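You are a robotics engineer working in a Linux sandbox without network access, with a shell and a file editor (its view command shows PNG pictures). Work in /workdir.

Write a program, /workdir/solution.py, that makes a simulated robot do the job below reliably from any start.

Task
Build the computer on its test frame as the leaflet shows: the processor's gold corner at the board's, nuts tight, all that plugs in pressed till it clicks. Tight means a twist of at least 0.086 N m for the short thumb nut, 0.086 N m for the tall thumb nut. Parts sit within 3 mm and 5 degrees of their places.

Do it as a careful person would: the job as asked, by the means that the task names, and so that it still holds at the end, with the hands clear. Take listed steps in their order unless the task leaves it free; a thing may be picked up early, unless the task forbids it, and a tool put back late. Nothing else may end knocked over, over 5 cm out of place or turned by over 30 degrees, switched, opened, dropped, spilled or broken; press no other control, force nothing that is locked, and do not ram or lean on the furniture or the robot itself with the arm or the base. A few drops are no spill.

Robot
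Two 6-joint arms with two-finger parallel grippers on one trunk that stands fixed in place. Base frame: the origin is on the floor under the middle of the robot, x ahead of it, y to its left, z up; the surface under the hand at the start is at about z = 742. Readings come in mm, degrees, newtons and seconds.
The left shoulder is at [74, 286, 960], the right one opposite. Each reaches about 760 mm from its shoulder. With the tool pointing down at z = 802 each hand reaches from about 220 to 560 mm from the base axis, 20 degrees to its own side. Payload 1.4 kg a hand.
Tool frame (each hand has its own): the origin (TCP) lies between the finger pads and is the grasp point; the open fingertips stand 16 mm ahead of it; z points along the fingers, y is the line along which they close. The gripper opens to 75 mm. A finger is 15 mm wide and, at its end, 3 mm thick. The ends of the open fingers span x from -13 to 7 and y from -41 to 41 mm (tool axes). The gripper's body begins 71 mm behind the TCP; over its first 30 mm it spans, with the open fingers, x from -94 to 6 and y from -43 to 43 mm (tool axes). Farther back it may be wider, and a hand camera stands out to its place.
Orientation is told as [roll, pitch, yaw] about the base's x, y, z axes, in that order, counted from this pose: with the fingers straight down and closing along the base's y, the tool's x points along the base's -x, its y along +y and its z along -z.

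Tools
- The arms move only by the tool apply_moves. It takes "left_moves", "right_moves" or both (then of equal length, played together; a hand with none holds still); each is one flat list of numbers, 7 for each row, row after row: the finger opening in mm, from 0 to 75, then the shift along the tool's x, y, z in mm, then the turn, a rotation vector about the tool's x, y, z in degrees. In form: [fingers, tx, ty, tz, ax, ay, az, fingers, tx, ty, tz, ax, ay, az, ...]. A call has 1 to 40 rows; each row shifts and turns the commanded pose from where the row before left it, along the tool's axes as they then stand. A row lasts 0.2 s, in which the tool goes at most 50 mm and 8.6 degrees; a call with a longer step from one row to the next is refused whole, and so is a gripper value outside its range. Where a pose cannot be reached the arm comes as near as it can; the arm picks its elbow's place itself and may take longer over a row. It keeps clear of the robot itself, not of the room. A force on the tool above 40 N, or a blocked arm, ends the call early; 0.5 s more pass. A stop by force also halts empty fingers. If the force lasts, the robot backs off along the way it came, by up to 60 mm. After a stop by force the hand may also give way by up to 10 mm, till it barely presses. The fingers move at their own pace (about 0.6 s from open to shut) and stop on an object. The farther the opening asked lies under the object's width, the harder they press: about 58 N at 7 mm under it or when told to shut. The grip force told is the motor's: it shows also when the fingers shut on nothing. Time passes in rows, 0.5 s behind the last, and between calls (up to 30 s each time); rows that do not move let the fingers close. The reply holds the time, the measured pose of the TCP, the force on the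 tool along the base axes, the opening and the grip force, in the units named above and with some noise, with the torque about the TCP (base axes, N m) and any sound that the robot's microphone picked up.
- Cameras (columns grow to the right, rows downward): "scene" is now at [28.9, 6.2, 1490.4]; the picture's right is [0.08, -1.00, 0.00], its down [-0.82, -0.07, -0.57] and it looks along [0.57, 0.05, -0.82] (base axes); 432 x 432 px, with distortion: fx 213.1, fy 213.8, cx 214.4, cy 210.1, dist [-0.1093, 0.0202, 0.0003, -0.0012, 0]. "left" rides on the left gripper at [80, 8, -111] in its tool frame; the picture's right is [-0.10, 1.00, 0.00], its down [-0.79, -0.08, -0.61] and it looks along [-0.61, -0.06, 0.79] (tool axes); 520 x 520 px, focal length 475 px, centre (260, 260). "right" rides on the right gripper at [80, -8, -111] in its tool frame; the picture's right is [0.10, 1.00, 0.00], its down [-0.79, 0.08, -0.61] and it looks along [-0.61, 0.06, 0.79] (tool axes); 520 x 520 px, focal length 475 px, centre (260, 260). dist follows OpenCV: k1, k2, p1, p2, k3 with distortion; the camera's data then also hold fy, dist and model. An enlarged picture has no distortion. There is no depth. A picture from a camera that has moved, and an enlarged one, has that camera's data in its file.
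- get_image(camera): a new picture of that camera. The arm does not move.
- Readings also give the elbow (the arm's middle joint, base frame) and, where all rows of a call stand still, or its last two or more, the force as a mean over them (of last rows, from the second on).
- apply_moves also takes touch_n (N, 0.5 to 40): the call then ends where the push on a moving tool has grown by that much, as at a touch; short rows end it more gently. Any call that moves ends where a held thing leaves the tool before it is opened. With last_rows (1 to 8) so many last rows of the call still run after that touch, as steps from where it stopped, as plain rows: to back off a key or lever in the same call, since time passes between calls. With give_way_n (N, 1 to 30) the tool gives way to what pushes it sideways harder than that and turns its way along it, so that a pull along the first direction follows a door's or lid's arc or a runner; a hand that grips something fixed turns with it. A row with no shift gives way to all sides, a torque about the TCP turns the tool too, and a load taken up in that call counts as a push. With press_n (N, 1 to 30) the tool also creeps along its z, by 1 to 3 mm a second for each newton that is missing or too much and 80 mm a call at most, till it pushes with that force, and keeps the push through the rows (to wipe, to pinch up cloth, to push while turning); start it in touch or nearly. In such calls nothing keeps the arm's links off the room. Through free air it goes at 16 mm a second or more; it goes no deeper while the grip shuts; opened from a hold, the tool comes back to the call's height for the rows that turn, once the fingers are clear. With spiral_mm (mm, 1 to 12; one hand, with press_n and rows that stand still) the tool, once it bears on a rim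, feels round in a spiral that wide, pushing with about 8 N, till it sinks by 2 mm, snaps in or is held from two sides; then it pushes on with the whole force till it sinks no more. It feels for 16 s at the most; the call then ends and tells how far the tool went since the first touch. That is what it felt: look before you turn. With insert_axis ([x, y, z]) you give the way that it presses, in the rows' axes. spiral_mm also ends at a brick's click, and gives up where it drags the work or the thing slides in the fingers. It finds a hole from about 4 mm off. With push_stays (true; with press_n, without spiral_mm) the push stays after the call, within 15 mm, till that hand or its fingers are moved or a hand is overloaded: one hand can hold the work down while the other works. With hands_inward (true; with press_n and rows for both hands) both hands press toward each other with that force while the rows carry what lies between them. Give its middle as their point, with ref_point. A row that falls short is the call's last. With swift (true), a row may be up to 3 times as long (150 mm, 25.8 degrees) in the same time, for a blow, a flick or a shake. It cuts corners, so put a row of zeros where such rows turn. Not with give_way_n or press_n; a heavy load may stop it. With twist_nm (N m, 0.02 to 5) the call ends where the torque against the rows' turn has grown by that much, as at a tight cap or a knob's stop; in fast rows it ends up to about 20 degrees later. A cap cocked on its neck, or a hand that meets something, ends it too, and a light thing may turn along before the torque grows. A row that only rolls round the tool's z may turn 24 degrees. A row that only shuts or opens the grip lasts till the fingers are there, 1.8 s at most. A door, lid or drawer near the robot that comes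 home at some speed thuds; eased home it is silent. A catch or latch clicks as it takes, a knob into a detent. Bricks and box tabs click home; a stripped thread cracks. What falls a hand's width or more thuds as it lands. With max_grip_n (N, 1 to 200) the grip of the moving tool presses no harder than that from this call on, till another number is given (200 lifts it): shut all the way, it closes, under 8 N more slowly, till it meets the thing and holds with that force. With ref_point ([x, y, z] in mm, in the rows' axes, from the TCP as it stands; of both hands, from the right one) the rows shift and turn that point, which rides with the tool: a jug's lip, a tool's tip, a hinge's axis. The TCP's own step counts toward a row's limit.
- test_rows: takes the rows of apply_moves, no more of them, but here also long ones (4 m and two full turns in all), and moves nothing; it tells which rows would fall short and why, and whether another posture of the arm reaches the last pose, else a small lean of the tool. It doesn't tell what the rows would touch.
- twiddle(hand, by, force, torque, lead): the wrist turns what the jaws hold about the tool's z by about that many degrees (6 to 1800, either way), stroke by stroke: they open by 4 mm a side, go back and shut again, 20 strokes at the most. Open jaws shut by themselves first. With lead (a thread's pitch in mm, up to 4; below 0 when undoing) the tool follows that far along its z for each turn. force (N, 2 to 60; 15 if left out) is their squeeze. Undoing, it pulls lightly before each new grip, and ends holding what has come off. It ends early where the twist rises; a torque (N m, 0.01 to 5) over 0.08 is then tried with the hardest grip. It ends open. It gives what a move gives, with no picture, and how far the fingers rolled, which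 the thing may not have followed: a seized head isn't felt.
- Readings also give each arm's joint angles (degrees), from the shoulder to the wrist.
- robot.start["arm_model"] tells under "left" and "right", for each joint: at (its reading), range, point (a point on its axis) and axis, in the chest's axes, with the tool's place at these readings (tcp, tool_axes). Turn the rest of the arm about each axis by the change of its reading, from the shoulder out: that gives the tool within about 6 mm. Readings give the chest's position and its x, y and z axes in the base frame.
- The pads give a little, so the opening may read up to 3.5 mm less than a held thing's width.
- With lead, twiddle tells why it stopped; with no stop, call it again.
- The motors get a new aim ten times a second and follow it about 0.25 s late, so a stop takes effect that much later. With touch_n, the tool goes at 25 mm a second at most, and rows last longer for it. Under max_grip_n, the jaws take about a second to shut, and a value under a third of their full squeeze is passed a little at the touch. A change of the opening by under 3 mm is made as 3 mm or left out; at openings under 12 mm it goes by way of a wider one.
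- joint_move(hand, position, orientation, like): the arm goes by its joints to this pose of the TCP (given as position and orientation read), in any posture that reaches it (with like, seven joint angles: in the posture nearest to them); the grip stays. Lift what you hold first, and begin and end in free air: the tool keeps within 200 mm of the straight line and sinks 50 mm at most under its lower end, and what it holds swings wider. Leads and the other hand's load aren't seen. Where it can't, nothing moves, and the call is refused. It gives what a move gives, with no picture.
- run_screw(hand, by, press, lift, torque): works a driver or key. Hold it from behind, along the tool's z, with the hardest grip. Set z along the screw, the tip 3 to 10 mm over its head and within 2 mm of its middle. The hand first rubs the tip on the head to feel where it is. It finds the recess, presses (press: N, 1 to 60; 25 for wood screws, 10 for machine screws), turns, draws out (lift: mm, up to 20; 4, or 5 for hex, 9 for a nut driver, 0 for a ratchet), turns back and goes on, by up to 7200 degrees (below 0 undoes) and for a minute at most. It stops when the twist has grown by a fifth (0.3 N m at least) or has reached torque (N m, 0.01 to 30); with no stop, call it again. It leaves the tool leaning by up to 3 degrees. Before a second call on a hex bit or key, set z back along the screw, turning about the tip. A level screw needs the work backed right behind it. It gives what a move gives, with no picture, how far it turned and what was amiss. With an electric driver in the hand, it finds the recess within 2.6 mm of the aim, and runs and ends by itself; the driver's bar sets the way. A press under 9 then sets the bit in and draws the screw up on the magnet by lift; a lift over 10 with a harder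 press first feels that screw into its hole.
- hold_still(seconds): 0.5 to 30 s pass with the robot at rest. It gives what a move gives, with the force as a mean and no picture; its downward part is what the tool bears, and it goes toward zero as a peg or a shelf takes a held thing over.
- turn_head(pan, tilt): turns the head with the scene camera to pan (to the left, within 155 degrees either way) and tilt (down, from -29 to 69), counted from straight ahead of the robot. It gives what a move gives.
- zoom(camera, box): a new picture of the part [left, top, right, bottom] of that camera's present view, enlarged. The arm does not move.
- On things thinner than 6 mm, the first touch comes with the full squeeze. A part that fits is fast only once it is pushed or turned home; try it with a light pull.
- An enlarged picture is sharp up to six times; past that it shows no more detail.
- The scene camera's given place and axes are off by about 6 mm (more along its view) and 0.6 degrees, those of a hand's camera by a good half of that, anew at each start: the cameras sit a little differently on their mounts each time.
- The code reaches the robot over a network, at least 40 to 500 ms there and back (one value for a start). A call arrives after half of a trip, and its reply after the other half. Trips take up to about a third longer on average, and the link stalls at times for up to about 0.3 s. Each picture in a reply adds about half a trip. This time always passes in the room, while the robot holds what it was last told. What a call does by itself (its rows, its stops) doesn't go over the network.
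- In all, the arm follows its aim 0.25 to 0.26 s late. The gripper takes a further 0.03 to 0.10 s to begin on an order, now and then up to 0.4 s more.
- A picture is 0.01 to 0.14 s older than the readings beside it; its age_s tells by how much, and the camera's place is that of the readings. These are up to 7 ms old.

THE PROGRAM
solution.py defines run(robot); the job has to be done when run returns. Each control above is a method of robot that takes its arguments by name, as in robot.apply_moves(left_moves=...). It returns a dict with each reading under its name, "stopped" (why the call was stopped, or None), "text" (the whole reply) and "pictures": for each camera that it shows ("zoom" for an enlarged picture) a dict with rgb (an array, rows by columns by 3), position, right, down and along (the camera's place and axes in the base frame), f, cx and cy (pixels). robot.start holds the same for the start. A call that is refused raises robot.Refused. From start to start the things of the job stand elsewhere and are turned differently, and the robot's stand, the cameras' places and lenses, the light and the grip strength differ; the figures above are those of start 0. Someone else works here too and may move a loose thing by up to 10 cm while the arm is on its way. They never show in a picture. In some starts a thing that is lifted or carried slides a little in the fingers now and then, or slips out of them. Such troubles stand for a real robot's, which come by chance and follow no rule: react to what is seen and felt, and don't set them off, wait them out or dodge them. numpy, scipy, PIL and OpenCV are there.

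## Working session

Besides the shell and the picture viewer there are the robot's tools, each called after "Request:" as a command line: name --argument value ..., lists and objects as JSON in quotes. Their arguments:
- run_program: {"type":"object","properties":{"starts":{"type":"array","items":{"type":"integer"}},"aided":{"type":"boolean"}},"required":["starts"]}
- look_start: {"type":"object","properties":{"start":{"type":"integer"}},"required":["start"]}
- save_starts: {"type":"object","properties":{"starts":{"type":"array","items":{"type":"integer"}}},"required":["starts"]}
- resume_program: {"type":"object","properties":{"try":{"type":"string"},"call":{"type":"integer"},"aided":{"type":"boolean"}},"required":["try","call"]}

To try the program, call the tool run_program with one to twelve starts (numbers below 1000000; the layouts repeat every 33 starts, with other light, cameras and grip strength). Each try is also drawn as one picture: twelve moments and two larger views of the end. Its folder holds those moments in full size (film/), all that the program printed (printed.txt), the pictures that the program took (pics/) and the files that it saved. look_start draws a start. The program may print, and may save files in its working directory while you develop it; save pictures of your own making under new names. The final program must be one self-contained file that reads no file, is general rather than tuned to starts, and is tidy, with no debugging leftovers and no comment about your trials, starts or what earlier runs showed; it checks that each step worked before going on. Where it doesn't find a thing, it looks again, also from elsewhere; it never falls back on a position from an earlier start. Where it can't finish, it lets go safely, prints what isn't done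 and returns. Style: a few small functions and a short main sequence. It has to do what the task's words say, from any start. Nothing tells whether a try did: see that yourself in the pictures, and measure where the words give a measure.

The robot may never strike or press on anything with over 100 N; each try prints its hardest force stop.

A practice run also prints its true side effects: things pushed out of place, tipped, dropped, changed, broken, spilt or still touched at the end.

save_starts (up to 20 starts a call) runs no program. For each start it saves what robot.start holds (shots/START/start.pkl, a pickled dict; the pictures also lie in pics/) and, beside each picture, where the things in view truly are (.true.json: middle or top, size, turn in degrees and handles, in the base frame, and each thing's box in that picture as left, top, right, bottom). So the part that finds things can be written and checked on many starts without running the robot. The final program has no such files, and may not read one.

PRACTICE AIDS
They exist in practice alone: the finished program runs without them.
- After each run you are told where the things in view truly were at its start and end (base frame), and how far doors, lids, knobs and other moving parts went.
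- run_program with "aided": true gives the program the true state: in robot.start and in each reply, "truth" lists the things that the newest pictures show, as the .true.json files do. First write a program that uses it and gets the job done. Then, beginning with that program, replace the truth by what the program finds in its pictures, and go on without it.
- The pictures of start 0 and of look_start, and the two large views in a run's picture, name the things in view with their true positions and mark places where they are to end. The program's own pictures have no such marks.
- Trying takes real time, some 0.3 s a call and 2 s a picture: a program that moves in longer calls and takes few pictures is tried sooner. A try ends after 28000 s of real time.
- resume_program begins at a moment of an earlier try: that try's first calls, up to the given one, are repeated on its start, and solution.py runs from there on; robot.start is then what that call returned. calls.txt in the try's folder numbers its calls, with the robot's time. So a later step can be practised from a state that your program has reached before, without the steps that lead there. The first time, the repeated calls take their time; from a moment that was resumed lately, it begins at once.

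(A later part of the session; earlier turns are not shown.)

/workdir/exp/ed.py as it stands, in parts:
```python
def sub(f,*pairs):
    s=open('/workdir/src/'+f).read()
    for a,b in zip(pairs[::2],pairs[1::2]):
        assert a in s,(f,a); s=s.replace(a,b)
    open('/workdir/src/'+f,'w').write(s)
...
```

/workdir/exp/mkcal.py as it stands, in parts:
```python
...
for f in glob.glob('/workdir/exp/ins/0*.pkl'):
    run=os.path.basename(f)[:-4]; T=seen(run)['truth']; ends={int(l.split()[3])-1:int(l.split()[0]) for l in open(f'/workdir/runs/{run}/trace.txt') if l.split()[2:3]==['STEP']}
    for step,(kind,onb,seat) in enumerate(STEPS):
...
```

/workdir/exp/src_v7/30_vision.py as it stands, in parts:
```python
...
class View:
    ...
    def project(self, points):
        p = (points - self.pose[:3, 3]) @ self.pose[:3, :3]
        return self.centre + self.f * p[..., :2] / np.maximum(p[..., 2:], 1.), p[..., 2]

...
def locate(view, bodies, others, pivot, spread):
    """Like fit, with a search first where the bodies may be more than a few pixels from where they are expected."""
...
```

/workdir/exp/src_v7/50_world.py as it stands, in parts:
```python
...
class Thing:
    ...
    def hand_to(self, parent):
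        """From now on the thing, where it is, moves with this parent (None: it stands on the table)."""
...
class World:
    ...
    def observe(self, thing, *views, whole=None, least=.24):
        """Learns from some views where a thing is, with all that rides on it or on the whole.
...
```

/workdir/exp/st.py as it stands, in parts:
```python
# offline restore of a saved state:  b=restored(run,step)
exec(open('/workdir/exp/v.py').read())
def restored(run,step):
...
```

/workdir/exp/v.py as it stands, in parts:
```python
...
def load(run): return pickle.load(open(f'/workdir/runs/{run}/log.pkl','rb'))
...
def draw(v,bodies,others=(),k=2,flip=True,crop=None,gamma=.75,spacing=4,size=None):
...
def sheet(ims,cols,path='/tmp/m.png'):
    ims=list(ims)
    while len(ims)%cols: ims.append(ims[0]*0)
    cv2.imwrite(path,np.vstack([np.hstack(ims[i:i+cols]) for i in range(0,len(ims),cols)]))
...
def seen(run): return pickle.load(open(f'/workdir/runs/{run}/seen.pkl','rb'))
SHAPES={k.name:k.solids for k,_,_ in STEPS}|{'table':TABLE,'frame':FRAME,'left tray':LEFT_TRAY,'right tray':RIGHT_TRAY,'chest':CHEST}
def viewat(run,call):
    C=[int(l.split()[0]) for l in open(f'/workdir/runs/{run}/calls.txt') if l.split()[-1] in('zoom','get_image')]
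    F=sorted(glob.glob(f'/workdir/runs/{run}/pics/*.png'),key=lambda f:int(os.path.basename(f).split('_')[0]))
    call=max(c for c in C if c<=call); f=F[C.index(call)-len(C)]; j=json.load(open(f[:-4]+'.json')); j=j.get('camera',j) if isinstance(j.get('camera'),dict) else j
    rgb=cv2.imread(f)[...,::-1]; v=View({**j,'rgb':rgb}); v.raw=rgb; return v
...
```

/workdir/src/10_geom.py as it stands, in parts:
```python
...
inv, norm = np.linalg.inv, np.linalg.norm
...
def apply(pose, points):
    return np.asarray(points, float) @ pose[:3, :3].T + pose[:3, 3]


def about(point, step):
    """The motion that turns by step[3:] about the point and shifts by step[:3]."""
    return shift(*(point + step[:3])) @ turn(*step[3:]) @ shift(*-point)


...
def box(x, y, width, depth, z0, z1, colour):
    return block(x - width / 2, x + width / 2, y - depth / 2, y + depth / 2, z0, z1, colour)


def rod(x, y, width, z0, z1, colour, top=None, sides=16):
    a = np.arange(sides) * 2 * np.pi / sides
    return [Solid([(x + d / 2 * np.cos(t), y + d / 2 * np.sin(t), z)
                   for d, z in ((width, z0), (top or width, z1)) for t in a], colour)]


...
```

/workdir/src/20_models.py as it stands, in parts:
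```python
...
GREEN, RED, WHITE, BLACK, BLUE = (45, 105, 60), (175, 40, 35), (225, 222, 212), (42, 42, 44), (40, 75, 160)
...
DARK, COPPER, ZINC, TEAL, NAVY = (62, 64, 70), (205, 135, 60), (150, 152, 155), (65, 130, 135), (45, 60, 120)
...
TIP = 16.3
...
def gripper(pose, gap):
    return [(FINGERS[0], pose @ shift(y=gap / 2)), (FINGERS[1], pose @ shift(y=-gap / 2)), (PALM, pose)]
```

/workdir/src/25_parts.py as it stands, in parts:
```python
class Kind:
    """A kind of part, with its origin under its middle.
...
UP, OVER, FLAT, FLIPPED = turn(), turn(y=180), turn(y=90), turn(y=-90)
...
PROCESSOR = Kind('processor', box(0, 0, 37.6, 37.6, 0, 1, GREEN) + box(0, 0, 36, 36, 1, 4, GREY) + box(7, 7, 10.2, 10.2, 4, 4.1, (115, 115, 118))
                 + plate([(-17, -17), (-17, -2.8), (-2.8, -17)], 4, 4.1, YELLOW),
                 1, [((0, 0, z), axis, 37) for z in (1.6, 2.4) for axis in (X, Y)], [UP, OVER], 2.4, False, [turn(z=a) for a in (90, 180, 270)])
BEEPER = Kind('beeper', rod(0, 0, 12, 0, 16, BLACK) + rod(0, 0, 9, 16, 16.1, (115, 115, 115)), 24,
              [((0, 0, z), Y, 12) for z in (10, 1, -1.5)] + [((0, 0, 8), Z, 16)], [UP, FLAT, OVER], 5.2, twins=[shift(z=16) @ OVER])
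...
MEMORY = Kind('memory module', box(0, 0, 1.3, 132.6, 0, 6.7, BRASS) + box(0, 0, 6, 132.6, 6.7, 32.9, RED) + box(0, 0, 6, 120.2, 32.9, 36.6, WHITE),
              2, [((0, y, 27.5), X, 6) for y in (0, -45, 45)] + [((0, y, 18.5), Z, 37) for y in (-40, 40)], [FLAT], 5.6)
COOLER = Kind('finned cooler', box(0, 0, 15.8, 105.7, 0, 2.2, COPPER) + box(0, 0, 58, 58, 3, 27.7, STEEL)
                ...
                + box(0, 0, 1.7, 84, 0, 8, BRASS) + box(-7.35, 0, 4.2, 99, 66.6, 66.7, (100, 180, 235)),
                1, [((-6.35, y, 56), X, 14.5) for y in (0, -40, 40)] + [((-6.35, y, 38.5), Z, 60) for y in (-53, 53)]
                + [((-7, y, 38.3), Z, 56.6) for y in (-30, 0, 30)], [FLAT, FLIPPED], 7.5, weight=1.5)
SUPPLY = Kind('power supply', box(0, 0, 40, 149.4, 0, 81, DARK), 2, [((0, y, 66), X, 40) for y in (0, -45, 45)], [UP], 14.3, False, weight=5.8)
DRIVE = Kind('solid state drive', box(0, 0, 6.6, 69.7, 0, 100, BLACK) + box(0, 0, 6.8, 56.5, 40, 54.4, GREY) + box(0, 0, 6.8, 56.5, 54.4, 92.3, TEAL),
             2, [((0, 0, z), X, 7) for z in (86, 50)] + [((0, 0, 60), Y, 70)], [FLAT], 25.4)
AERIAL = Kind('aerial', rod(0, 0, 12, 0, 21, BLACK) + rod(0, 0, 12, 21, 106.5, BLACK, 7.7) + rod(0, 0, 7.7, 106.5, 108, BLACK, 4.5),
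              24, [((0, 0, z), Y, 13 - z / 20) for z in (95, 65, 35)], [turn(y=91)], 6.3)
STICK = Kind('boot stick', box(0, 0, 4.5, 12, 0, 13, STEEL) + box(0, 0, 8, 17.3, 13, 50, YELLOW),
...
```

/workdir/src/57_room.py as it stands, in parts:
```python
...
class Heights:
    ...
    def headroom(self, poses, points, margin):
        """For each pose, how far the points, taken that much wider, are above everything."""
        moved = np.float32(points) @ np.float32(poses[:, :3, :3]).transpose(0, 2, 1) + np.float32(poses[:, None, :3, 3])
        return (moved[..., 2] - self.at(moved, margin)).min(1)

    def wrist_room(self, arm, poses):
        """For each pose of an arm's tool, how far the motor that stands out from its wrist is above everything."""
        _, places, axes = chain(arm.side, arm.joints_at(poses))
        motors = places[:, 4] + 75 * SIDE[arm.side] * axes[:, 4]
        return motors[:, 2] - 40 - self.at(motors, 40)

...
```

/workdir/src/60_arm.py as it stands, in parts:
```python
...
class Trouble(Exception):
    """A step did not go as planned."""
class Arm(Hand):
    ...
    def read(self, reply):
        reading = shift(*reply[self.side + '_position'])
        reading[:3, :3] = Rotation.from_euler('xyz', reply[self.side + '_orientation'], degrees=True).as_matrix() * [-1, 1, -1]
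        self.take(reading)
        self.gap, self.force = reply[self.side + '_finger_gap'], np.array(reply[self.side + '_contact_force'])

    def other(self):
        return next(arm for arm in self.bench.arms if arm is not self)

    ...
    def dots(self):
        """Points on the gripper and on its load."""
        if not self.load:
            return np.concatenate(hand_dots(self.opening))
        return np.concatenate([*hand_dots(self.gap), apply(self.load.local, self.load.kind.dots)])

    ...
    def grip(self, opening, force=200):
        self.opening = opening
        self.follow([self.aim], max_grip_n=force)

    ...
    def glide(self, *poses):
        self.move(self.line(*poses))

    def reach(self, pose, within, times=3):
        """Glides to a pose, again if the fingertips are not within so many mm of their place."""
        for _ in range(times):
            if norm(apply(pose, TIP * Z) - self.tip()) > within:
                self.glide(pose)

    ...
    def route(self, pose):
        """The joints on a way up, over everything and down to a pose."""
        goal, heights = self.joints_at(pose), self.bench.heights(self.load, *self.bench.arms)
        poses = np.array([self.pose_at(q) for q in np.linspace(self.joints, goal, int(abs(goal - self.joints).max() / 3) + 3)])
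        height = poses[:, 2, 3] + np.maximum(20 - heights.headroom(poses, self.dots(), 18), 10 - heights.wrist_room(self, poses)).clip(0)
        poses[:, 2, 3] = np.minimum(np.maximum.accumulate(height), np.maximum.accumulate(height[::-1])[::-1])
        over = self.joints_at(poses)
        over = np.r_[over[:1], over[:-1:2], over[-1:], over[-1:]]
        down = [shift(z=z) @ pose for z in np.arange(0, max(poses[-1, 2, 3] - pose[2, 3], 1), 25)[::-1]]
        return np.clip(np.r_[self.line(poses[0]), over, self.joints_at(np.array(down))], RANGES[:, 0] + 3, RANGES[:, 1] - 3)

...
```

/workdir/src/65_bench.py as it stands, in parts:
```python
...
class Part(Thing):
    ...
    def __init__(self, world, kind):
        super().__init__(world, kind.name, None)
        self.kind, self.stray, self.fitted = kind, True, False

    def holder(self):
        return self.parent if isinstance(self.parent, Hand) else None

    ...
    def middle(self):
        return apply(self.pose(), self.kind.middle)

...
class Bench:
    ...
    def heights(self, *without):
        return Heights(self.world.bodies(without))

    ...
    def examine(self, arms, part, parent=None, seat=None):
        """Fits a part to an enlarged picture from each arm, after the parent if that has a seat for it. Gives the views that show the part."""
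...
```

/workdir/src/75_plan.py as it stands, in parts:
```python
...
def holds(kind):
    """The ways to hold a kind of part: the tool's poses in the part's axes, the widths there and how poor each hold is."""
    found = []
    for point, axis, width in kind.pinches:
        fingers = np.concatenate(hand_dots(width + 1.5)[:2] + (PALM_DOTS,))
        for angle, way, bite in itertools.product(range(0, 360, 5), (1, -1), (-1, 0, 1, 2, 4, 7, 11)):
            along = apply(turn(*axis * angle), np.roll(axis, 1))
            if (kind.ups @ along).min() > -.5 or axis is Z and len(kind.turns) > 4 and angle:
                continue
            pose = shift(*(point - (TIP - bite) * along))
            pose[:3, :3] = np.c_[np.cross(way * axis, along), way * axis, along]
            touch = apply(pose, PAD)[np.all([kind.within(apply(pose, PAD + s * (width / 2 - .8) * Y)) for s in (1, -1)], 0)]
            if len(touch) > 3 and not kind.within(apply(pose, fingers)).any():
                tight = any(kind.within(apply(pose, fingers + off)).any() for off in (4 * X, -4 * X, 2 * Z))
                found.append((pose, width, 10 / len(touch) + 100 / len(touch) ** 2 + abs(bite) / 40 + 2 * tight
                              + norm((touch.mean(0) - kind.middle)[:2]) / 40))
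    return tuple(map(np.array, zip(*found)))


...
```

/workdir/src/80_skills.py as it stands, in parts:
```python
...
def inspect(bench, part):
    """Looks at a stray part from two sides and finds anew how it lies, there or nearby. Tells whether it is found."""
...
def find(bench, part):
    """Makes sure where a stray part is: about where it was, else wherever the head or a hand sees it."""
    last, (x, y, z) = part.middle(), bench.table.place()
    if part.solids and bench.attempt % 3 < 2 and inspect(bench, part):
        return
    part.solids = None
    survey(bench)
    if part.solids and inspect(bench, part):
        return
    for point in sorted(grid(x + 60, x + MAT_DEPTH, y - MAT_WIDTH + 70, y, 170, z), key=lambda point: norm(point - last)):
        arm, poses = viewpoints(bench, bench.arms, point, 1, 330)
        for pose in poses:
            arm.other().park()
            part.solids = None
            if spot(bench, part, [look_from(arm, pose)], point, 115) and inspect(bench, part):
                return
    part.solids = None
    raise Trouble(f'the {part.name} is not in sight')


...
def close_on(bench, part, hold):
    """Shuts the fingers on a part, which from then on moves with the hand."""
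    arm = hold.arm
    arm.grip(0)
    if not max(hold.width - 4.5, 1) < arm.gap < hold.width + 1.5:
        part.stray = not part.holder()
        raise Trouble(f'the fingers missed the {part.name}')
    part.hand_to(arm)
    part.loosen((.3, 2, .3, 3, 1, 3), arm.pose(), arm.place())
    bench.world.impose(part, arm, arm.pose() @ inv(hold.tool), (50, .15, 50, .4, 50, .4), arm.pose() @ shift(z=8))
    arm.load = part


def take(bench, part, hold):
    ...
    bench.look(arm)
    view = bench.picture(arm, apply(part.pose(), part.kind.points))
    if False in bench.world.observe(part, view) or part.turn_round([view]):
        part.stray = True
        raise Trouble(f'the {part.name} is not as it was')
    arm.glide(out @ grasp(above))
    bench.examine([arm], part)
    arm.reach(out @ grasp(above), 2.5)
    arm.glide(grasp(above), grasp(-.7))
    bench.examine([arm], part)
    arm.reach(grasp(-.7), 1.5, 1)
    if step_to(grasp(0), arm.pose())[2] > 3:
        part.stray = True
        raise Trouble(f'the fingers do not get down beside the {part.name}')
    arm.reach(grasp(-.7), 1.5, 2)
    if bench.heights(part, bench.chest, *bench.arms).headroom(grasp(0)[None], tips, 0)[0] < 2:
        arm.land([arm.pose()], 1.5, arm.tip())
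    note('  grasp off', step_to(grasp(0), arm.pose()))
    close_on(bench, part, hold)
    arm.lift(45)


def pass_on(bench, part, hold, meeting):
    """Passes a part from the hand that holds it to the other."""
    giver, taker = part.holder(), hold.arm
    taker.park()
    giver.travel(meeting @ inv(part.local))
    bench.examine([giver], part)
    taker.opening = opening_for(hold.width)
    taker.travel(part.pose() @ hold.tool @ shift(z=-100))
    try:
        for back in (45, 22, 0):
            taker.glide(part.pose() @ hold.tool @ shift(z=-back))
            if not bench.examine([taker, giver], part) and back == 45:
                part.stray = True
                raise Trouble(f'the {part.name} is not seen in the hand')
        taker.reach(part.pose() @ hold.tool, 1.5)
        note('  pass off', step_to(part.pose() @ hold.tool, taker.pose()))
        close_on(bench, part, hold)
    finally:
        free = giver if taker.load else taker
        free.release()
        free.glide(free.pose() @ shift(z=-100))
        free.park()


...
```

```bash
cd /workdir && cat > exp/ho.py <<'E'
exec(open('/workdir/exp/v.py').read())
ims=[]
for run in sys.argv[1:]:
    L=open(f'runs/{run}/trace.txt').read().split('\n'); S=seen(run)['seen']; step=''
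    for i,l in enumerate(L):
        if ' STEP ' in l: step=l.split('STEP')[1]
        if 'pass off' not in l: continue
        c=int(l.split()[0]); nxt=next(x for x in L[i:] if '. apply' in x); side='lr'.index(nxt.split('apply ')[1][0]); gap=nxt.split(' g')[1].split()[0]
        E=[e for e in S if e['call']<=c][-6:]
        out=[]
        for j,e in enumerate(E[2:]):
            v=viewat(run,e['call']); v.pose=e['camera']; who=side if j%2 else 1-side   # odd: giver's view, fit the taker
            P,g=e['hands'][who]; B=gripper(P,g); O=[B[2]]+gripper(*e['hands'][1-who])+[(SHAPES[n],Q) for n,Q in e['poses']]
            T=e['hands'][side][0]; piv=apply(T,TIP*Z)
            m,inf,sup=locate(v,B[:2],O,piv,np.diag([3,3,3,.6,.6,.6])**2)
            d=(m[:3]@T[:3,:3])*(1 if j%2 else -1); sd=np.sqrt(np.diag(T[:3,:3].T@inv(inf)[:3,:3]@T[:3,:3]))
            out.append('%s n%d s%.2f %s±%s'%('TG'[j%2],len(sup),sup.mean() if len(sup) else 0,d.round(1),sd.round(1)))
            if j>=2: ims.append(draw(v,[(s,about(piv,m)@p) for s,p in B[:2]],O,size=213,spacing=8))
        print(run[4:],c,step,'g'+gap,'\n    '+' | '.join(out).replace('  ',' ').replace('[ ','['))
sheet(ims[:36],6)
E
python exp/ho.py 030_start13 030_start15 030_start16 030_start8
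```

```text
Traceback (most recent call last):
  File "/workdir/exp/ho.py", line 12, in <module>
    v=viewat(run,e['call']); v.pose=e['camera']; who=side if j%2 else 1-side   # odd: giver's view, fit the taker
  File "<string>", line 103, in viewat
ValueError: max() iterable argument is empty
```

View /tmp/m.png

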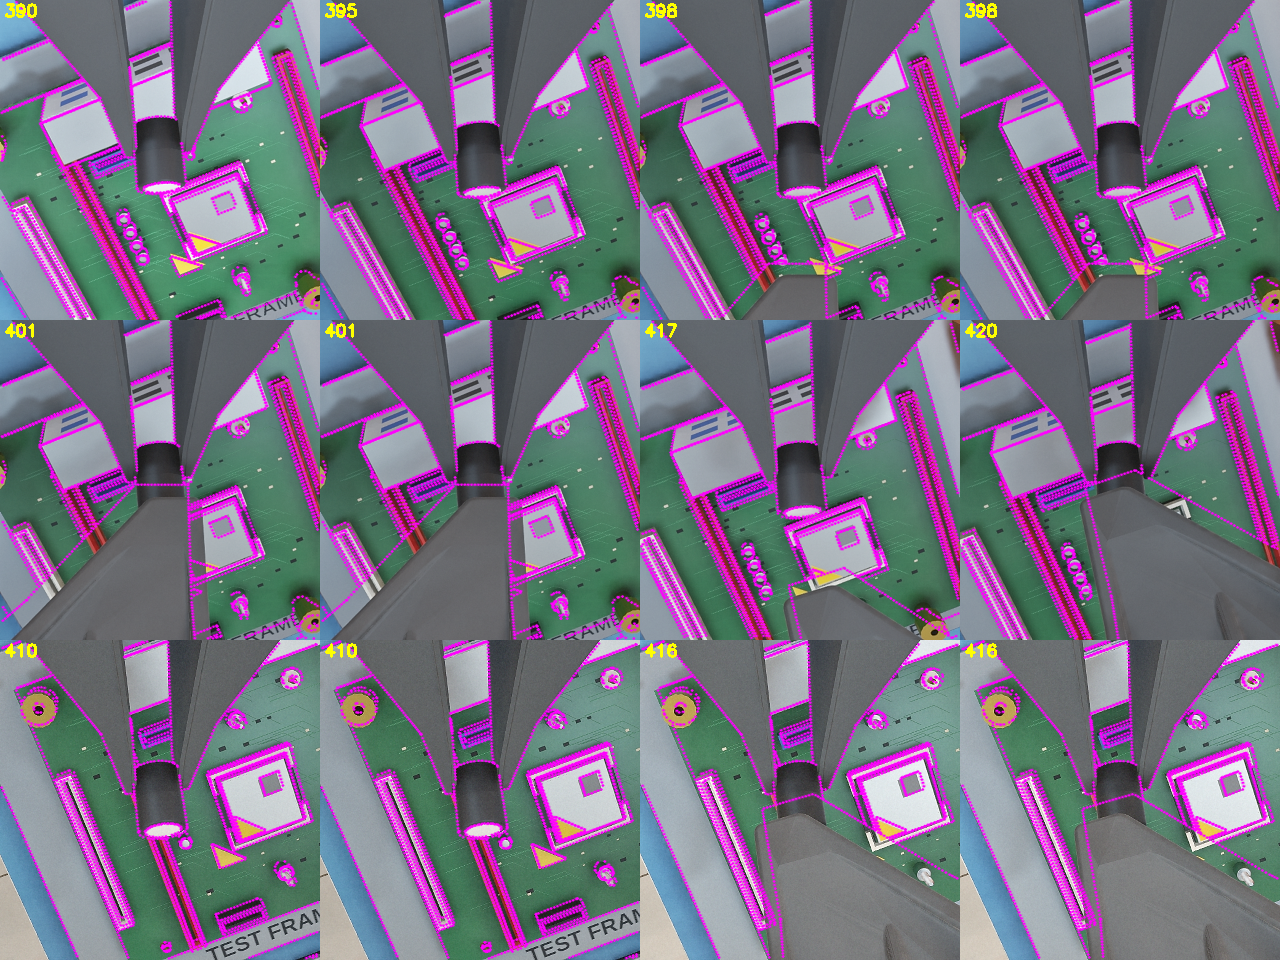

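```bash
cd /workdir && sed -i "s/if e\['call'\]<=c\]/if c-16<e['call']<=c]/" exp/ho.py && rm /tmp/m.png; python exp/ho.py 030_start13 030_start15 030_start16 030_start8
```

```text
start13 257  2 short thumb nut g14.3 
    T n122 s0.65 [0.2 -0.8 -0.7]±[1. 0.4 1.9] | G n156 s0.44 [1. 1.2 1.1]±[0.7 1.1 0.4] | T n146 s0.62 [0.3 -0.6 -0.4]±[1.1 0.2 1.8] | G n219 s0.40 [-0.2 -0.7 -0.1]±[0.4 0.5 0.3]
start13 402  4 beeper g0.0 
    T n166 s0.67 [2.6 1.9 -3.6]±[0.5 0.5 1.1] | G n114 s0.47 [2.4 -0.1 -2.2]±[0.2 2.4 0.2] | T n135 s0.57 [2.2 0.3 -2.2]±[0.9 0.2 1.5] | G n179 s0.34 [2.9 0. -1.7]±[0.2 1.8 0.6]
start13 421  4 beeper g10.4 
    T n121 s0.67 [3.8 -2. -5.1]±[0.4 0.4 0.9] | G n124 s0.42 [2.3 -0.5 -2.4]±[0.4 2.4 0.3] | T n110 s0.53 [2.6 -1.3 -3. ]±[0.9 0.3 1.4] | G n165 s0.32 [2.3 -0.4 -2.8]±[0.3 2.1 0.6]
start13 482  4 beeper g10.4 
    T n187 s0.62 [1.9 2.2 -2.5]±[0.5 0.4 1.1] | G n154 s0.64 [2.3 1.8 -1.1]±[0.3 1.8 0.6] | T n160 s0.57 [0.6 1. -0.4]±[0.8 0.3 1.4] | G n168 s0.56 [0.7 1.9 -2.6]±[0.3 2.1 1.2]
start15 416  4 beeper g0.0 
    T n138 s0.60 [4.1 -2.7 -5.2]±[0.5 0.4 1.1] | G n121 s0.45 [2.9 -0.9 -2.7]±[0.4 2.2 0.4] | T n107 s0.56 [2.6 -2.3 -2.4]±[0.9 0.3 1.5] | G n166 s0.34 [3.4 -0.8 -3.1]±[0.3 1.8 0.6]
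start15 435  4 beeper g10.5 
    T n139 s0.49 [1.3 -2.4 0.1]±[0.9 0.3 1.8] | G n128 s0.60 [3.5 -2.2 -2.3]±[0.6 2.1 0.2] | T n112 s0.51 [1.4 -2.3 -0. ]±[0.9 0.3 1.6] | G n167 s0.41 [2.5 0.4 -3.6]±[0.6 1.7 0.5]
start15 638  10 tall thumb nut g13.6 
    T n219 s0.58 [-0.3 0.  3.8]±[0.4 0.3 0.9] | G n0 s0.00 [0. 0. 0.]±[3. 3. 3.] | T n183 s0.60 [-1. -0.2 3.7]±[0.4 0.2 0.9] | G n13 s0.78 [-0.4 0.2 -0.1]±[1.1 0.8 2.9]
start15 1407  17 boot stick g16.8 
    T n261 s0.67 [1.  0.3 -2.9]±[0.4 0.1 0.7] | G n0 s0.00 [0. 0. 0.]±[3. 3. 3.] | T n241 s0.62 [1.9 0. -3.5]±[0.4 0.1 0.7] | G n0 s0.00 [0. 0. 0.]±[3. 3. 3.]
start16 128  1 short thumb nut g14.8 
    T n131 s0.68 [1.1 0.2 0.7]±[0.8 0.3 1.6] | G n170 s0.53 [1. 0.6 2.3]±[0.6 0.4 0.1] | T n122 s0.67 [0.3 0.1 1.2]±[0.8 0.1 1.5] | G n276 s0.47 [-0.3 -0.2 1.7]±[0.6 0.4 0.2]
start16 604  4 beeper g10.4 
    T n128 s0.65 [1.5 -2. -2.6]±[0.6 0.5 1.1] | G n114 s0.46 [3.9 0.6 -3.6]±[0.2 2.5 0.2] | T n146 s0.61 [0.7 -1.4 -1.1]±[0.9 0.3 1.6] | G n198 s0.37 [4.1 0.3 -3.5]±[0.1 1.1 0.2]
start16 1250  13 graphics card g53.3 
    T n161 s0.53 [0.5 -0.7 -0.1]±[1.1 0.6 1.4] | G n140 s0.52 [1.6 1.3 -0.6]±[0.7 1.9 0.3] | T n151 s0.45 [0.9 -0.4 -0.6]±[1.1 0.5 1.2] | G n140 s0.45 [2.  0.1 -0.2]±[0.7 1.7 0.2]
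start16 1295  13 graphics card g14.1 
    T n182 s0.68 [-1.8 -2.1 0.7]±[0.8 0.6 0.8] | G n40 s0.88 [0.1 0.3 -0.7]±[2.2 1.3 1.4] | T n181 s0.63 [-2.5 -2.2 1.5]±[0.7 0.4 0.6] | G n140 s0.60 [-1.7 -1.5 2.3]±[0.9 0.4 0.6]
start8 221  2 short thumb nut g14.8 
    T n157 s0.70 [-0.2 -0.2 0.5]±[0.7 0.4 1.4] | G n0 s0.00 [0. 0. 0.]±[3. 3. 3.] | T n153 s0.65 [-0.5 0.  0.7]±[0.7 0.3 1.4] | G n0 s0.00 [0. 0. 0.]±[3. 3. 3.]
start8 357  4 beeper g10.5 
    T n180 s0.70 [0.8 -1.7 -1. ]±[0.5 0.4 1. ] | G n162 s0.27 [1.5 -1.7 -0.4]±[0.3 2.4 0.5] | T n144 s0.61 [0.8 -1.4 -1. ]±[0.6 0.3 1.2] | G n202 s0.34 [1.1 -2.3 -0.5]±[0.3 2.2 0.8]
start8 573  10 tall thumb nut g14.8 
    T n282 s0.68 [-1.  0.1 1.1]±[0.4 0.2 0.7] | G n163 s0.43 [-0.3 -0.7 1.6]±[0.5 0.2 0.2] | T n281 s0.71 [-0.6 0.1 0.3]±[0.5 0.1 0.7] | G n273 s0.40 [-0.3 -0.5 0.8]±[0.3 0.1 0.2]
start8 685  11 tall thumb nut g14.0 
    T n186 s0.54 [-1.1 -0.1 1.8]±[0.4 0.1 1. ] | G n0 s0.00 [0. 0. 0.]±[3. 3. 3.] | T n148 s0.67 [0.7 0. -0.1]±[0.6 0.1 1.2] | G n69 s0.64 [-0.2 0.1 0.7]±[0.8 0.1 1.6]
start8 987  17 boot stick g17.0 
    T n225 s0.74 [-2.1 -0.1 -1.1]±[0.4 0.1 0.7] | G n0 s0.00 [0. 0. 0.]±[3. 3. 3.] | T n239 s0.70 [-1.7 -0.1 -1.7]±[0.4 0.1 0.7] | G n0 s0.00 [0. 0. 0.]±[3. 3. 3.]
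```

View /tmp/m.png

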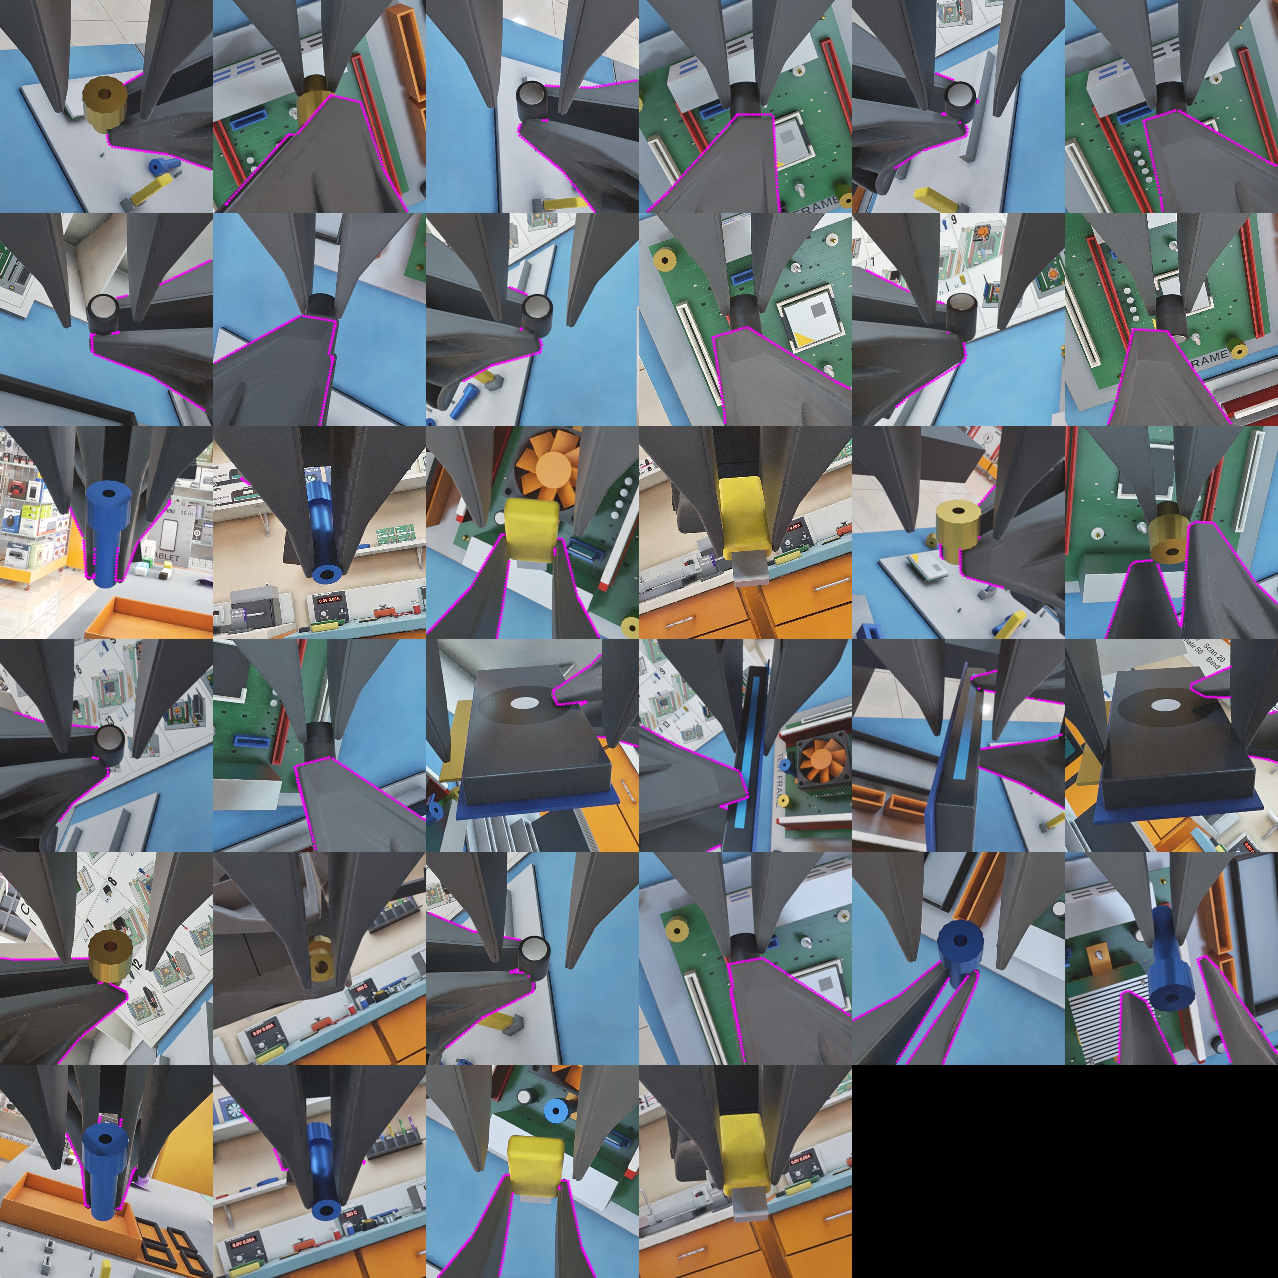

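```bash
cd /workdir && cat > /tmp/b.py <<'E'
exec(open('/workdir/exp/v.py').read())
ims=[]
for run,c in (('030_start13',400),('030_start15',415),('030_start16',602),('030_start8',355)):
    e=[e for e in seen(run)['seen'] if c-2<e['call']<=c+1 and e['name']=='beeper'][-2]
    v=viewat(run,e['call']); v.pose=e['camera']; p=v.project(apply(e['pose'],np.array([[0,0,12.]])))[0][0]
    ims.append(draw(v,[],size=320,crop=(p,120))); ims.append(draw(v,[(BEEPER.solids,e['pose'])],size=320,crop=(p,120)))
sheet(ims,4)
E
python /tmp/b.py
```

```text
(no output)
```

View /tmp/m.png

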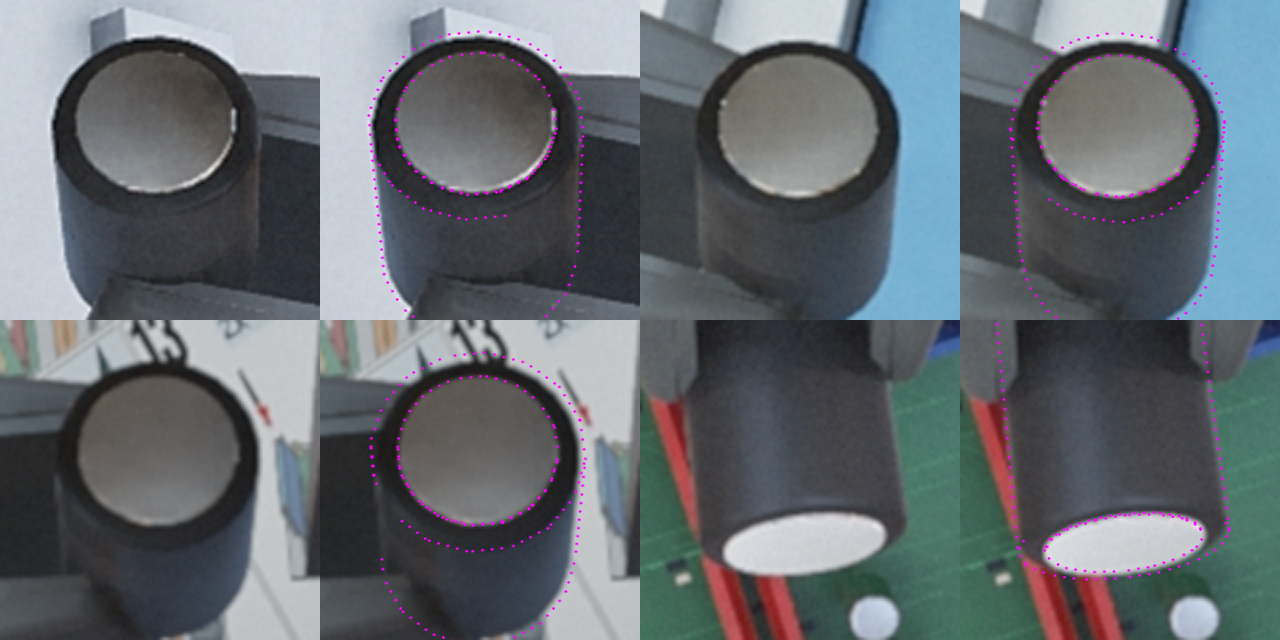

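```bash
cd /workdir && cat > /tmp/g.py <<'E'
import re,glob,numpy as np
np.set_printoptions(precision=1,suppress=True,linewidth=200)
A=[]
for run in sorted(glob.glob('runs/02[578]*')+glob.glob('runs/030*')):
    L=[l for l in open(run+'/trace.txt').read().split('\n') if ' ~ ' not in l]; step=''
    for i,l in enumerate(L):
        if ' STEP ' in l: step=l.split('STEP')[1]
        if 'grasp off' in l:
            d=np.array(l.split('[')[1].split(']')[0].split(),float); landed=bool(re.search(r' n[45] ',L[i-1])) and abs(d[2])<9
            P=[np.array(x.split('p[')[1].split(']')[0].split(),float) for x in (L[i-2],L[i-1],L[i+1]) if 'p[' in x]
            g=float(re.search(r' g([\d.]+)',L[i+1])[1])
            if landed and len(P)==3 and np.linalg.norm(P[1]-P[0])<8: print(run[5:],l.split()[0],step,d[:3],'land',P[1]-P[0],'close',P[2]-P[1],g)
E
python /tmp/g.py
```

```text
025_start14 46  [ 0.3  0.5 -0.7] land [-0.2 -0.1  0. ] close [ 0.1  0.3 -0.5] 10.8
025_start14 130  1 short thumb nut [-1.8 -0.6 -2.6] land [-2.2  0.4 -1.9] close [ 0.4 -0.7 -0.3] 8.4
025_start14 565  4 beeper [-0.7  1.3 -2.6] land [ 0.3  0.2 -1.7] close [ 1.6 -0.4 -0.2] 10.0
025_start14 913  11 tall thumb nut [-0.5 -0.2 -2.4] land [-1.5  0.4 -3.1] close [-1.5 -1.  -0.1] 8.1
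025_start18 100  1 short thumb nut [ 1.4 -1.7 -0.7] land [ 0.5 -0.9 -0.1] close [ 0.1 -0.3  0.2] 13.9
025_start18 334  4 beeper [-2.5 -0.  -3.2] land [-2.1 -0.3 -1.2] close [-0.8  0.7  0.2] 10.9
025_start18 360  4 beeper [-1.4 -0.1 -1.2] land [-0.2  0.4 -0.1] close [ 1.2  0.1 -0.4] 10.6
025_start18 502  4 beeper [ 0.8  1.1 -1.5] land [ 0.2  0.4 -0.4] close [ 0.8  0.2 -0.5] 11.2
025_start18 846  11 tall thumb nut [-2.3  0.3 -1.6] land [-2.7  0.3 -1.3] close [ 0.4  0.5 -0.1] 8.2
025_start19 259  2 short thumb nut [-1.9  2.6 -3.4] land [-2.6  1.7 -2. ] close [-1.6 -0.9  0. ] 8.5
025_start2 378  3 processor [-0.8 -0.5 -1.9] land [-0.7 -0.8 -1.8] close [0.1 0.2 0.1] 36.2
025_start2 441  4 beeper [ 0.8  1.  -1.7] land [ 0.1  1.6 -0.7] close [-0.3  0.3  0. ] 10.7
027_start14 159  1 short thumb nut [-0.8  2.2 -0.6] land [-1.   0.5 -0.7] close [-0.8 -0.9 -0.9] 13.8
027_start14 473  4 beeper [-1.5  0.5 -3.1] land [-0.7  0.2 -1.6] close [1.  0.7 0.2] 10.5
027_start14 837  11 tall thumb nut [-0.5 -0.4 -3.5] land [-1.  1. -2.] close [-0.2 -0.4  0. ] 8.1
027_start18 101  1 short thumb nut [ 0.9 -1.2 -1.3] land [-0.6 -1.1 -0.8] close [ 0.6 -0.3  0.5] 13.9
027_start18 214  2 short thumb nut [ 1.1 -0.2 -1.6] land [ 0.3  0.9 -1.2] close [-0.4 -0.1 -0.3] 8.2
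027_start18 578  10 tall thumb nut [-0.4  0.3 -0.5] land [-0.9  0.5 -0.5] close [ 0.6 -0.2  0.1] 14.5
027_start2 237  2 short thumb nut [ 0.2  0.1 -1.1] land [ 0.3 -0.2 -0.4] close [-1.6  0.6  0.6] 8.1
027_start2 370  3 processor [ 2.2  0.2 -2.6] land [ 1.1  0.6 -1.5] close [ 1.  -0.1  0.3] 35.4
027_start2 408  3 processor [-0.8  0.2 -2.3] land [ 0.  -0.1 -1.1] close [ 0.5 -0.5  0. ] 34.8
027_start2 444  4 beeper [-0.4 -2.7 -3.3] land [-0.2 -2.1 -3.1] close [-0.8 -0.5 -0.4] 10.4
028_start12 751  10 tall thumb nut [-0.9  1.5 -2.7] land [-0.9  0.6 -1.6] close [-3.4 -2.  -0.4] 13.9
028_start6 150  1 short thumb nut [-1.   0.2 -1.6] land [-0.6 -0.8 -0.1] close [ 0.  -0.1 -0.7] 13.6
028_start6 390  4 beeper [ 0.5  0.1 -3.9] land [ 0.5  0.5 -3.9] close [0.9 0.  0.1] 10.9
028_start8 103  1 short thumb nut [-0.4 -2.8 -1.3] land [-0.5 -3.  -1.2] close [-0.2  0.5  0.1] 13.8
028_start8 337  4 beeper [-0.3  1.1 -1.5] land [-0.4  0.4 -2. ] close [ 0.5 -0.4 -0.8] 10.5
028_start8 1296  17 boot stick [ 0.9  0.1 -0.8] land [ 0.1  0.7 -0.3] close [-0.2  0.1 -0.1] 16.8
028_start9 213  1 short thumb nut [-2.   0.2 -4.5] land [-2.6 -0.3 -3.5] close [-1.2  0.3 -0.8] 13.9
028_start9 323  2 short thumb nut [4.2 1.4 0.5] land [ 1.9 -0.1 -0.3] close [-0.8 -0.4 -0.5] 14.5
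030_start13 241  2 short thumb nut [-0.4  1.7 -2.3] land [-1.5  0.4 -1. ] close [ 0.8 -0.2 -0.4] 8.7
030_start13 386  4 beeper [-0.6  0.9 -1.4] land [-0.1  0.2 -0.3] close [-0.1  0.4  0.3] 10.9
030_start13 468  4 beeper [ 0.3 -0.9 -3.3] land [-0.4 -0.6 -3.1] close [1.1 0.8 0.2] 10.1
030_start13 681  10 tall thumb nut [-0.8  0.2 -3.1] land [-1.1 -1.3 -2.3] close [ 0.5  0.3 -0.1] 13.7
030_start13 785  11 tall thumb nut [ 0.2 -0.1 -1.6] land [-0.6  0.4 -0.9] close [-0.9 -0.1 -0.7] 14.3
030_start15 276  2 short thumb nut [ 0.8  0.7 -2.2] land [ 0.6  0.7 -2.9] close [ 0.5 -0.3 -0.6] 14.0
030_start15 402  4 beeper [-0.4 -2.8 -1.8] land [-0.9 -2.3 -0.8] close [ 0.7  0.6 -0.1] 10.8
030_start15 624  10 tall thumb nut [-2.7 -0.7 -3.6] land [-3.4  0.1 -3.9] close [-0.4  0.3 -0.1] 8.4
030_start16 225  2 short thumb nut [-0.2  1.4 -1.9] land [ 0.2  0.6 -0.9] close [0.5 0.  0.5] 19.2
030_start16 251  2 short thumb nut [-0.1  0.7  0.2] land [ 0.   0.4 -0.4] close [ 0.   0.  -0.5] 13.7
030_start16 423  3 processor [-4.   0.7 -5.3] land [-3.6  0.2 -6.2] close [-1.5  0.3 -2.9] 0.0
030_start16 949  11 tall thumb nut [ 2.6 -1.1 -1.8] land [ 1.7 -1.8 -1.3] close [3.8 0.5 5.4] 0.0
030_start16 982  11 tall thumb nut [ 3.5 -1.2 -0.5] land [ 3.  -2.  -0.7] close [1.9 0.4 5.5] 0.0
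030_start8 101  1 short thumb nut [-0.1 -2.7 -3. ] land [ 0.2 -1.9 -2.2] close [-0.2  0.3  0.3] 13.8
030_start8 203  2 short thumb nut [-0.1 -0.6 -2.7] land [-0.8 -1.3 -2.3] close [-0.4 -0.2  0.4] 8.2
```

```bash
cd /workdir && cp -r src exp/src_v8 && cat exp/ed.py && cat > /tmp/e.py <<'E'
exec(open('/workdir/exp/ed.py').read())
sub('25_parts',
"rod(0, 0, 12, 0, 16, BLACK) + rod(0, 0, 9, 16, 16.1, (115, 115, 115))","rod(0, 0, 12, 0, 15.9, BLACK) + rod(0, 0, 9.35, 15.9, 16.1, (115, 115, 115))",
"[((0, y, 27.5), X, 6) for y in (0, -45, 45)]","[((0, y, z), X, 6) for y, z in ((0, 19), (0, 27.5), (-45, 27.5), (45, 27.5))]",
"1, [((-6.35, y, 56), X, 14.5) for y in (0, -40, 40)] + [((-6.35, y, 38.5), Z, 60) for y in (-53, 53)]\n                + [",
"1, [((-6.35, y, z), X, 14.5) for y in (0, -40, 40) for z in (38, 56)] + [((-6.35, y, 38.5), Z, 60) for y in (-53, 53)]\n                + [",
"[((0, y, 66), X, 40) for y in (0, -45, 45)], [UP], 14.3, False, weight=5.8)","[((0, y, z), X, 40) for y in (0, -45, 45) for z in (46, 66)], [UP], 14.3, False, weight=5.8)",
"SUPPLY = Kind('power supply', box(0, 0, 40, 149.4, 0, 81, DARK), 2, ","SUPPLY = Kind('power supply', box(0, 0, 40, 149.4, 0, 81, DARK),\n              2, ",
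"for z in (86, 50)]","for z in (86, 65, 50)]",
"for z in (95, 65, 35)]","for z in (95, 70, 35)]")
sub('75_plan',
"""                found.append((pose, width, 10 / len(touch) + 100 / len(touch) ** 2 + abs(bite) / 40 + 2 * tight
""","""                top = kind.points[:, 2].max()
                shallow = max(touch[:, 2].min() - max(top / 2, top - 35), 0) * (kind.size > 100 and axis is not Z)
                found.append((pose, width, 10 / len(touch) + 100 / len(touch) ** 2 + abs(bite) / 40 + 2 * tight + shallow / 10
""")
sub('60_arm',
"""        height = poses[:, 2, 3] + np.maximum(20 - heights.headroom(poses, self.dots(), 18), 10 - heights.wrist_room(self, poses)).clip(0)
""","""        room = min(20 + self.load.kind.size / 6, 42) if self.load else 20
        height = poses[:, 2, 3] + np.maximum(room - heights.headroom(poses, self.dots(), 18), 10 - heights.wrist_room(self, poses)).clip(0)
""")
sub('80_skills',
"""            if not bench.examine([taker, giver], part) and back == 45:
                part.stray = True
                raise Trouble(f'the {part.name} is not seen in the hand')
""","""            views = bench.examine([taker, giver], part)
            if not views and back == 45:
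                part.stray = True
                raise Trouble(f'the {part.name} is not seen in the hand')
            for view in views:
                bench.world.observe(view.camera.parent.other(), view)
""",
"""    arm = hold.arm
    arm.grip(0)
    if not max(hold.width - 4.5, 1) < arm.gap < hold.width + 1.5:
        part.stray = not part.holder()
        raise Trouble(f'the fingers missed the {part.name}')
    part.hand_to(arm)
""","""    arm, part.stray = hold.arm, not part.holder()
    arm.grip(0, 30 if part.kind is PROCESSOR else 200)
    if not max(hold.width - 4.5, 1) < arm.gap < hold.width + 1.5:
        part.missed.append(part.middle())
        raise Trouble(f'the fingers missed the {part.name}')
    part.stray = False
    part.hand_to(arm)
""",
"""    arm = hold.arm

    def grasp(height):""","""    arm, low = hold.arm, -1.6 if part.kind is PROCESSOR else -.7

    def grasp(height):""",
"""    arm.glide(grasp(above), grasp(-.7))
    bench.examine([arm], part)
    arm.reach(grasp(-.7), 1.5, 1)
""","""    arm.glide(grasp(above), grasp(low))
    bench.examine([arm], part)
    arm.reach(grasp(low), 1.5, 1)
""","    arm.reach(grasp(-.7), 1.5, 2)\n","    arm.reach(grasp(low), 1.5, 2)\n",
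"    if part.solids and bench.attempt % 3 < 2 and inspect(bench, part):\n","    if part.solids and inspect(bench, part):\n")
sub('65_bench',"        self.kind, self.stray, self.fitted = kind, True, False\n","        self.kind, self.stray, self.fitted, self.missed = kind, True, False, []\n")
E
python /tmp/e.py; sed -n '/^def spot/,$p' src/70_find.py | head -14
```

```text
def sub(f,*pairs):
    s=open('/workdir/src/'+f).read()
    for a,b in zip(pairs[::2],pairs[1::2]):
        assert a in s,(f,a); s=s.replace(a,b)
    open('/workdir/src/'+f,'w').write(s)
def between(f,a,b,new):
    s=open('/workdir/src/'+f).read(); i=s.index(a); j=s.index(b,i+1) if b else len(s)
    open('/workdir/src/'+f,'w').write(s[:i]+new+s[j:])
def spot(bench, part, views, near=None, within=0, least=.12):
    """Searches the views for a part, on the whole table or near a point. Tells whether it is found."""
    kind, looks, (x, y, _) = part.kind, looks_of(part.kind), bench.table.place()
    evidence = [Evidence(view, bench.world.bodies([part])) for view in views]
    heights = bench.heights(part, bench.chest, *bench.arms)

    def unlikely(poses):
        sunk, afloat = (sign * heights.headroom(poses, kind.feet, 4 * sign) for sign in (-1, 1))
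        level = (poses[:, 2, :3] @ kind.ups.T).max(1)
        beyond = (abs((poses @ np.r_[kind.middle, 1])[:, :2] - (x + MAT_DEPTH / 2, y - MAT_WIDTH / 2)) - (MAT_DEPTH / 2, MAT_WIDTH / 2)).max(1)
        return ((np.maximum(sunk, afloat) - 2).clip(0) / 10) ** 2 + .12 * (1 - level.clip(0) ** 12) + (beyond - 14).clip(0) / 40

    places = grid(x - 10, x + MAT_DEPTH + 5, y - MAT_WIDTH, y + 18, 2) if near is None else near + grid(-within, within, -within, within, 2)
    places[:, 2] = heights.at(places, -4)Traceback (most recent call last):
  File "/tmp/e.py", line 2, in <module>
    sub('25_parts',
    ~~~^^^^^^^^^^^^
    "rod(0, 0, 12, 0, 16, BLACK) + rod(0, 0, 9, 16, 16.1, (115, 115, 115))","rod(0, 0, 12, 0, 15.9, BLACK) + rod(0, 0, 9.35, 15.9, 16.1, (115, 115, 115))",
    ^^^^^^^^^^^^^^^^^^^^^^^^^^^^^^^^^^^^^^^^^^^^^^^^^^^^^^^^^^^^^^^^^^^^^^^^^^^^^^^^^^^^^^^^^^^^^^^^^^^^^^^^^^^^^^^^^^^^^^^^^^^^^^^^^^^^^^^^^^^^^^^^^^^^^^^
    ...<5 lines>...
    "for z in (86, 50)]","for z in (86, 65, 50)]",
    ^^^^^^^^^^^^^^^^^^^^^^^^^^^^^^^^^^^^^^^^^^^^^^
    "for z in (95, 65, 35)]","for z in (95, 70, 35)]")
    ^^^^^^^^^^^^^^^^^^^^^^^^^^^^^^^^^^^^^^^^^^^^^^^^^^
  File "<string>", line 2, in sub
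FileNotFoundError: [Errno 2] No such file or directory: '/workdir/src/25_parts'
```

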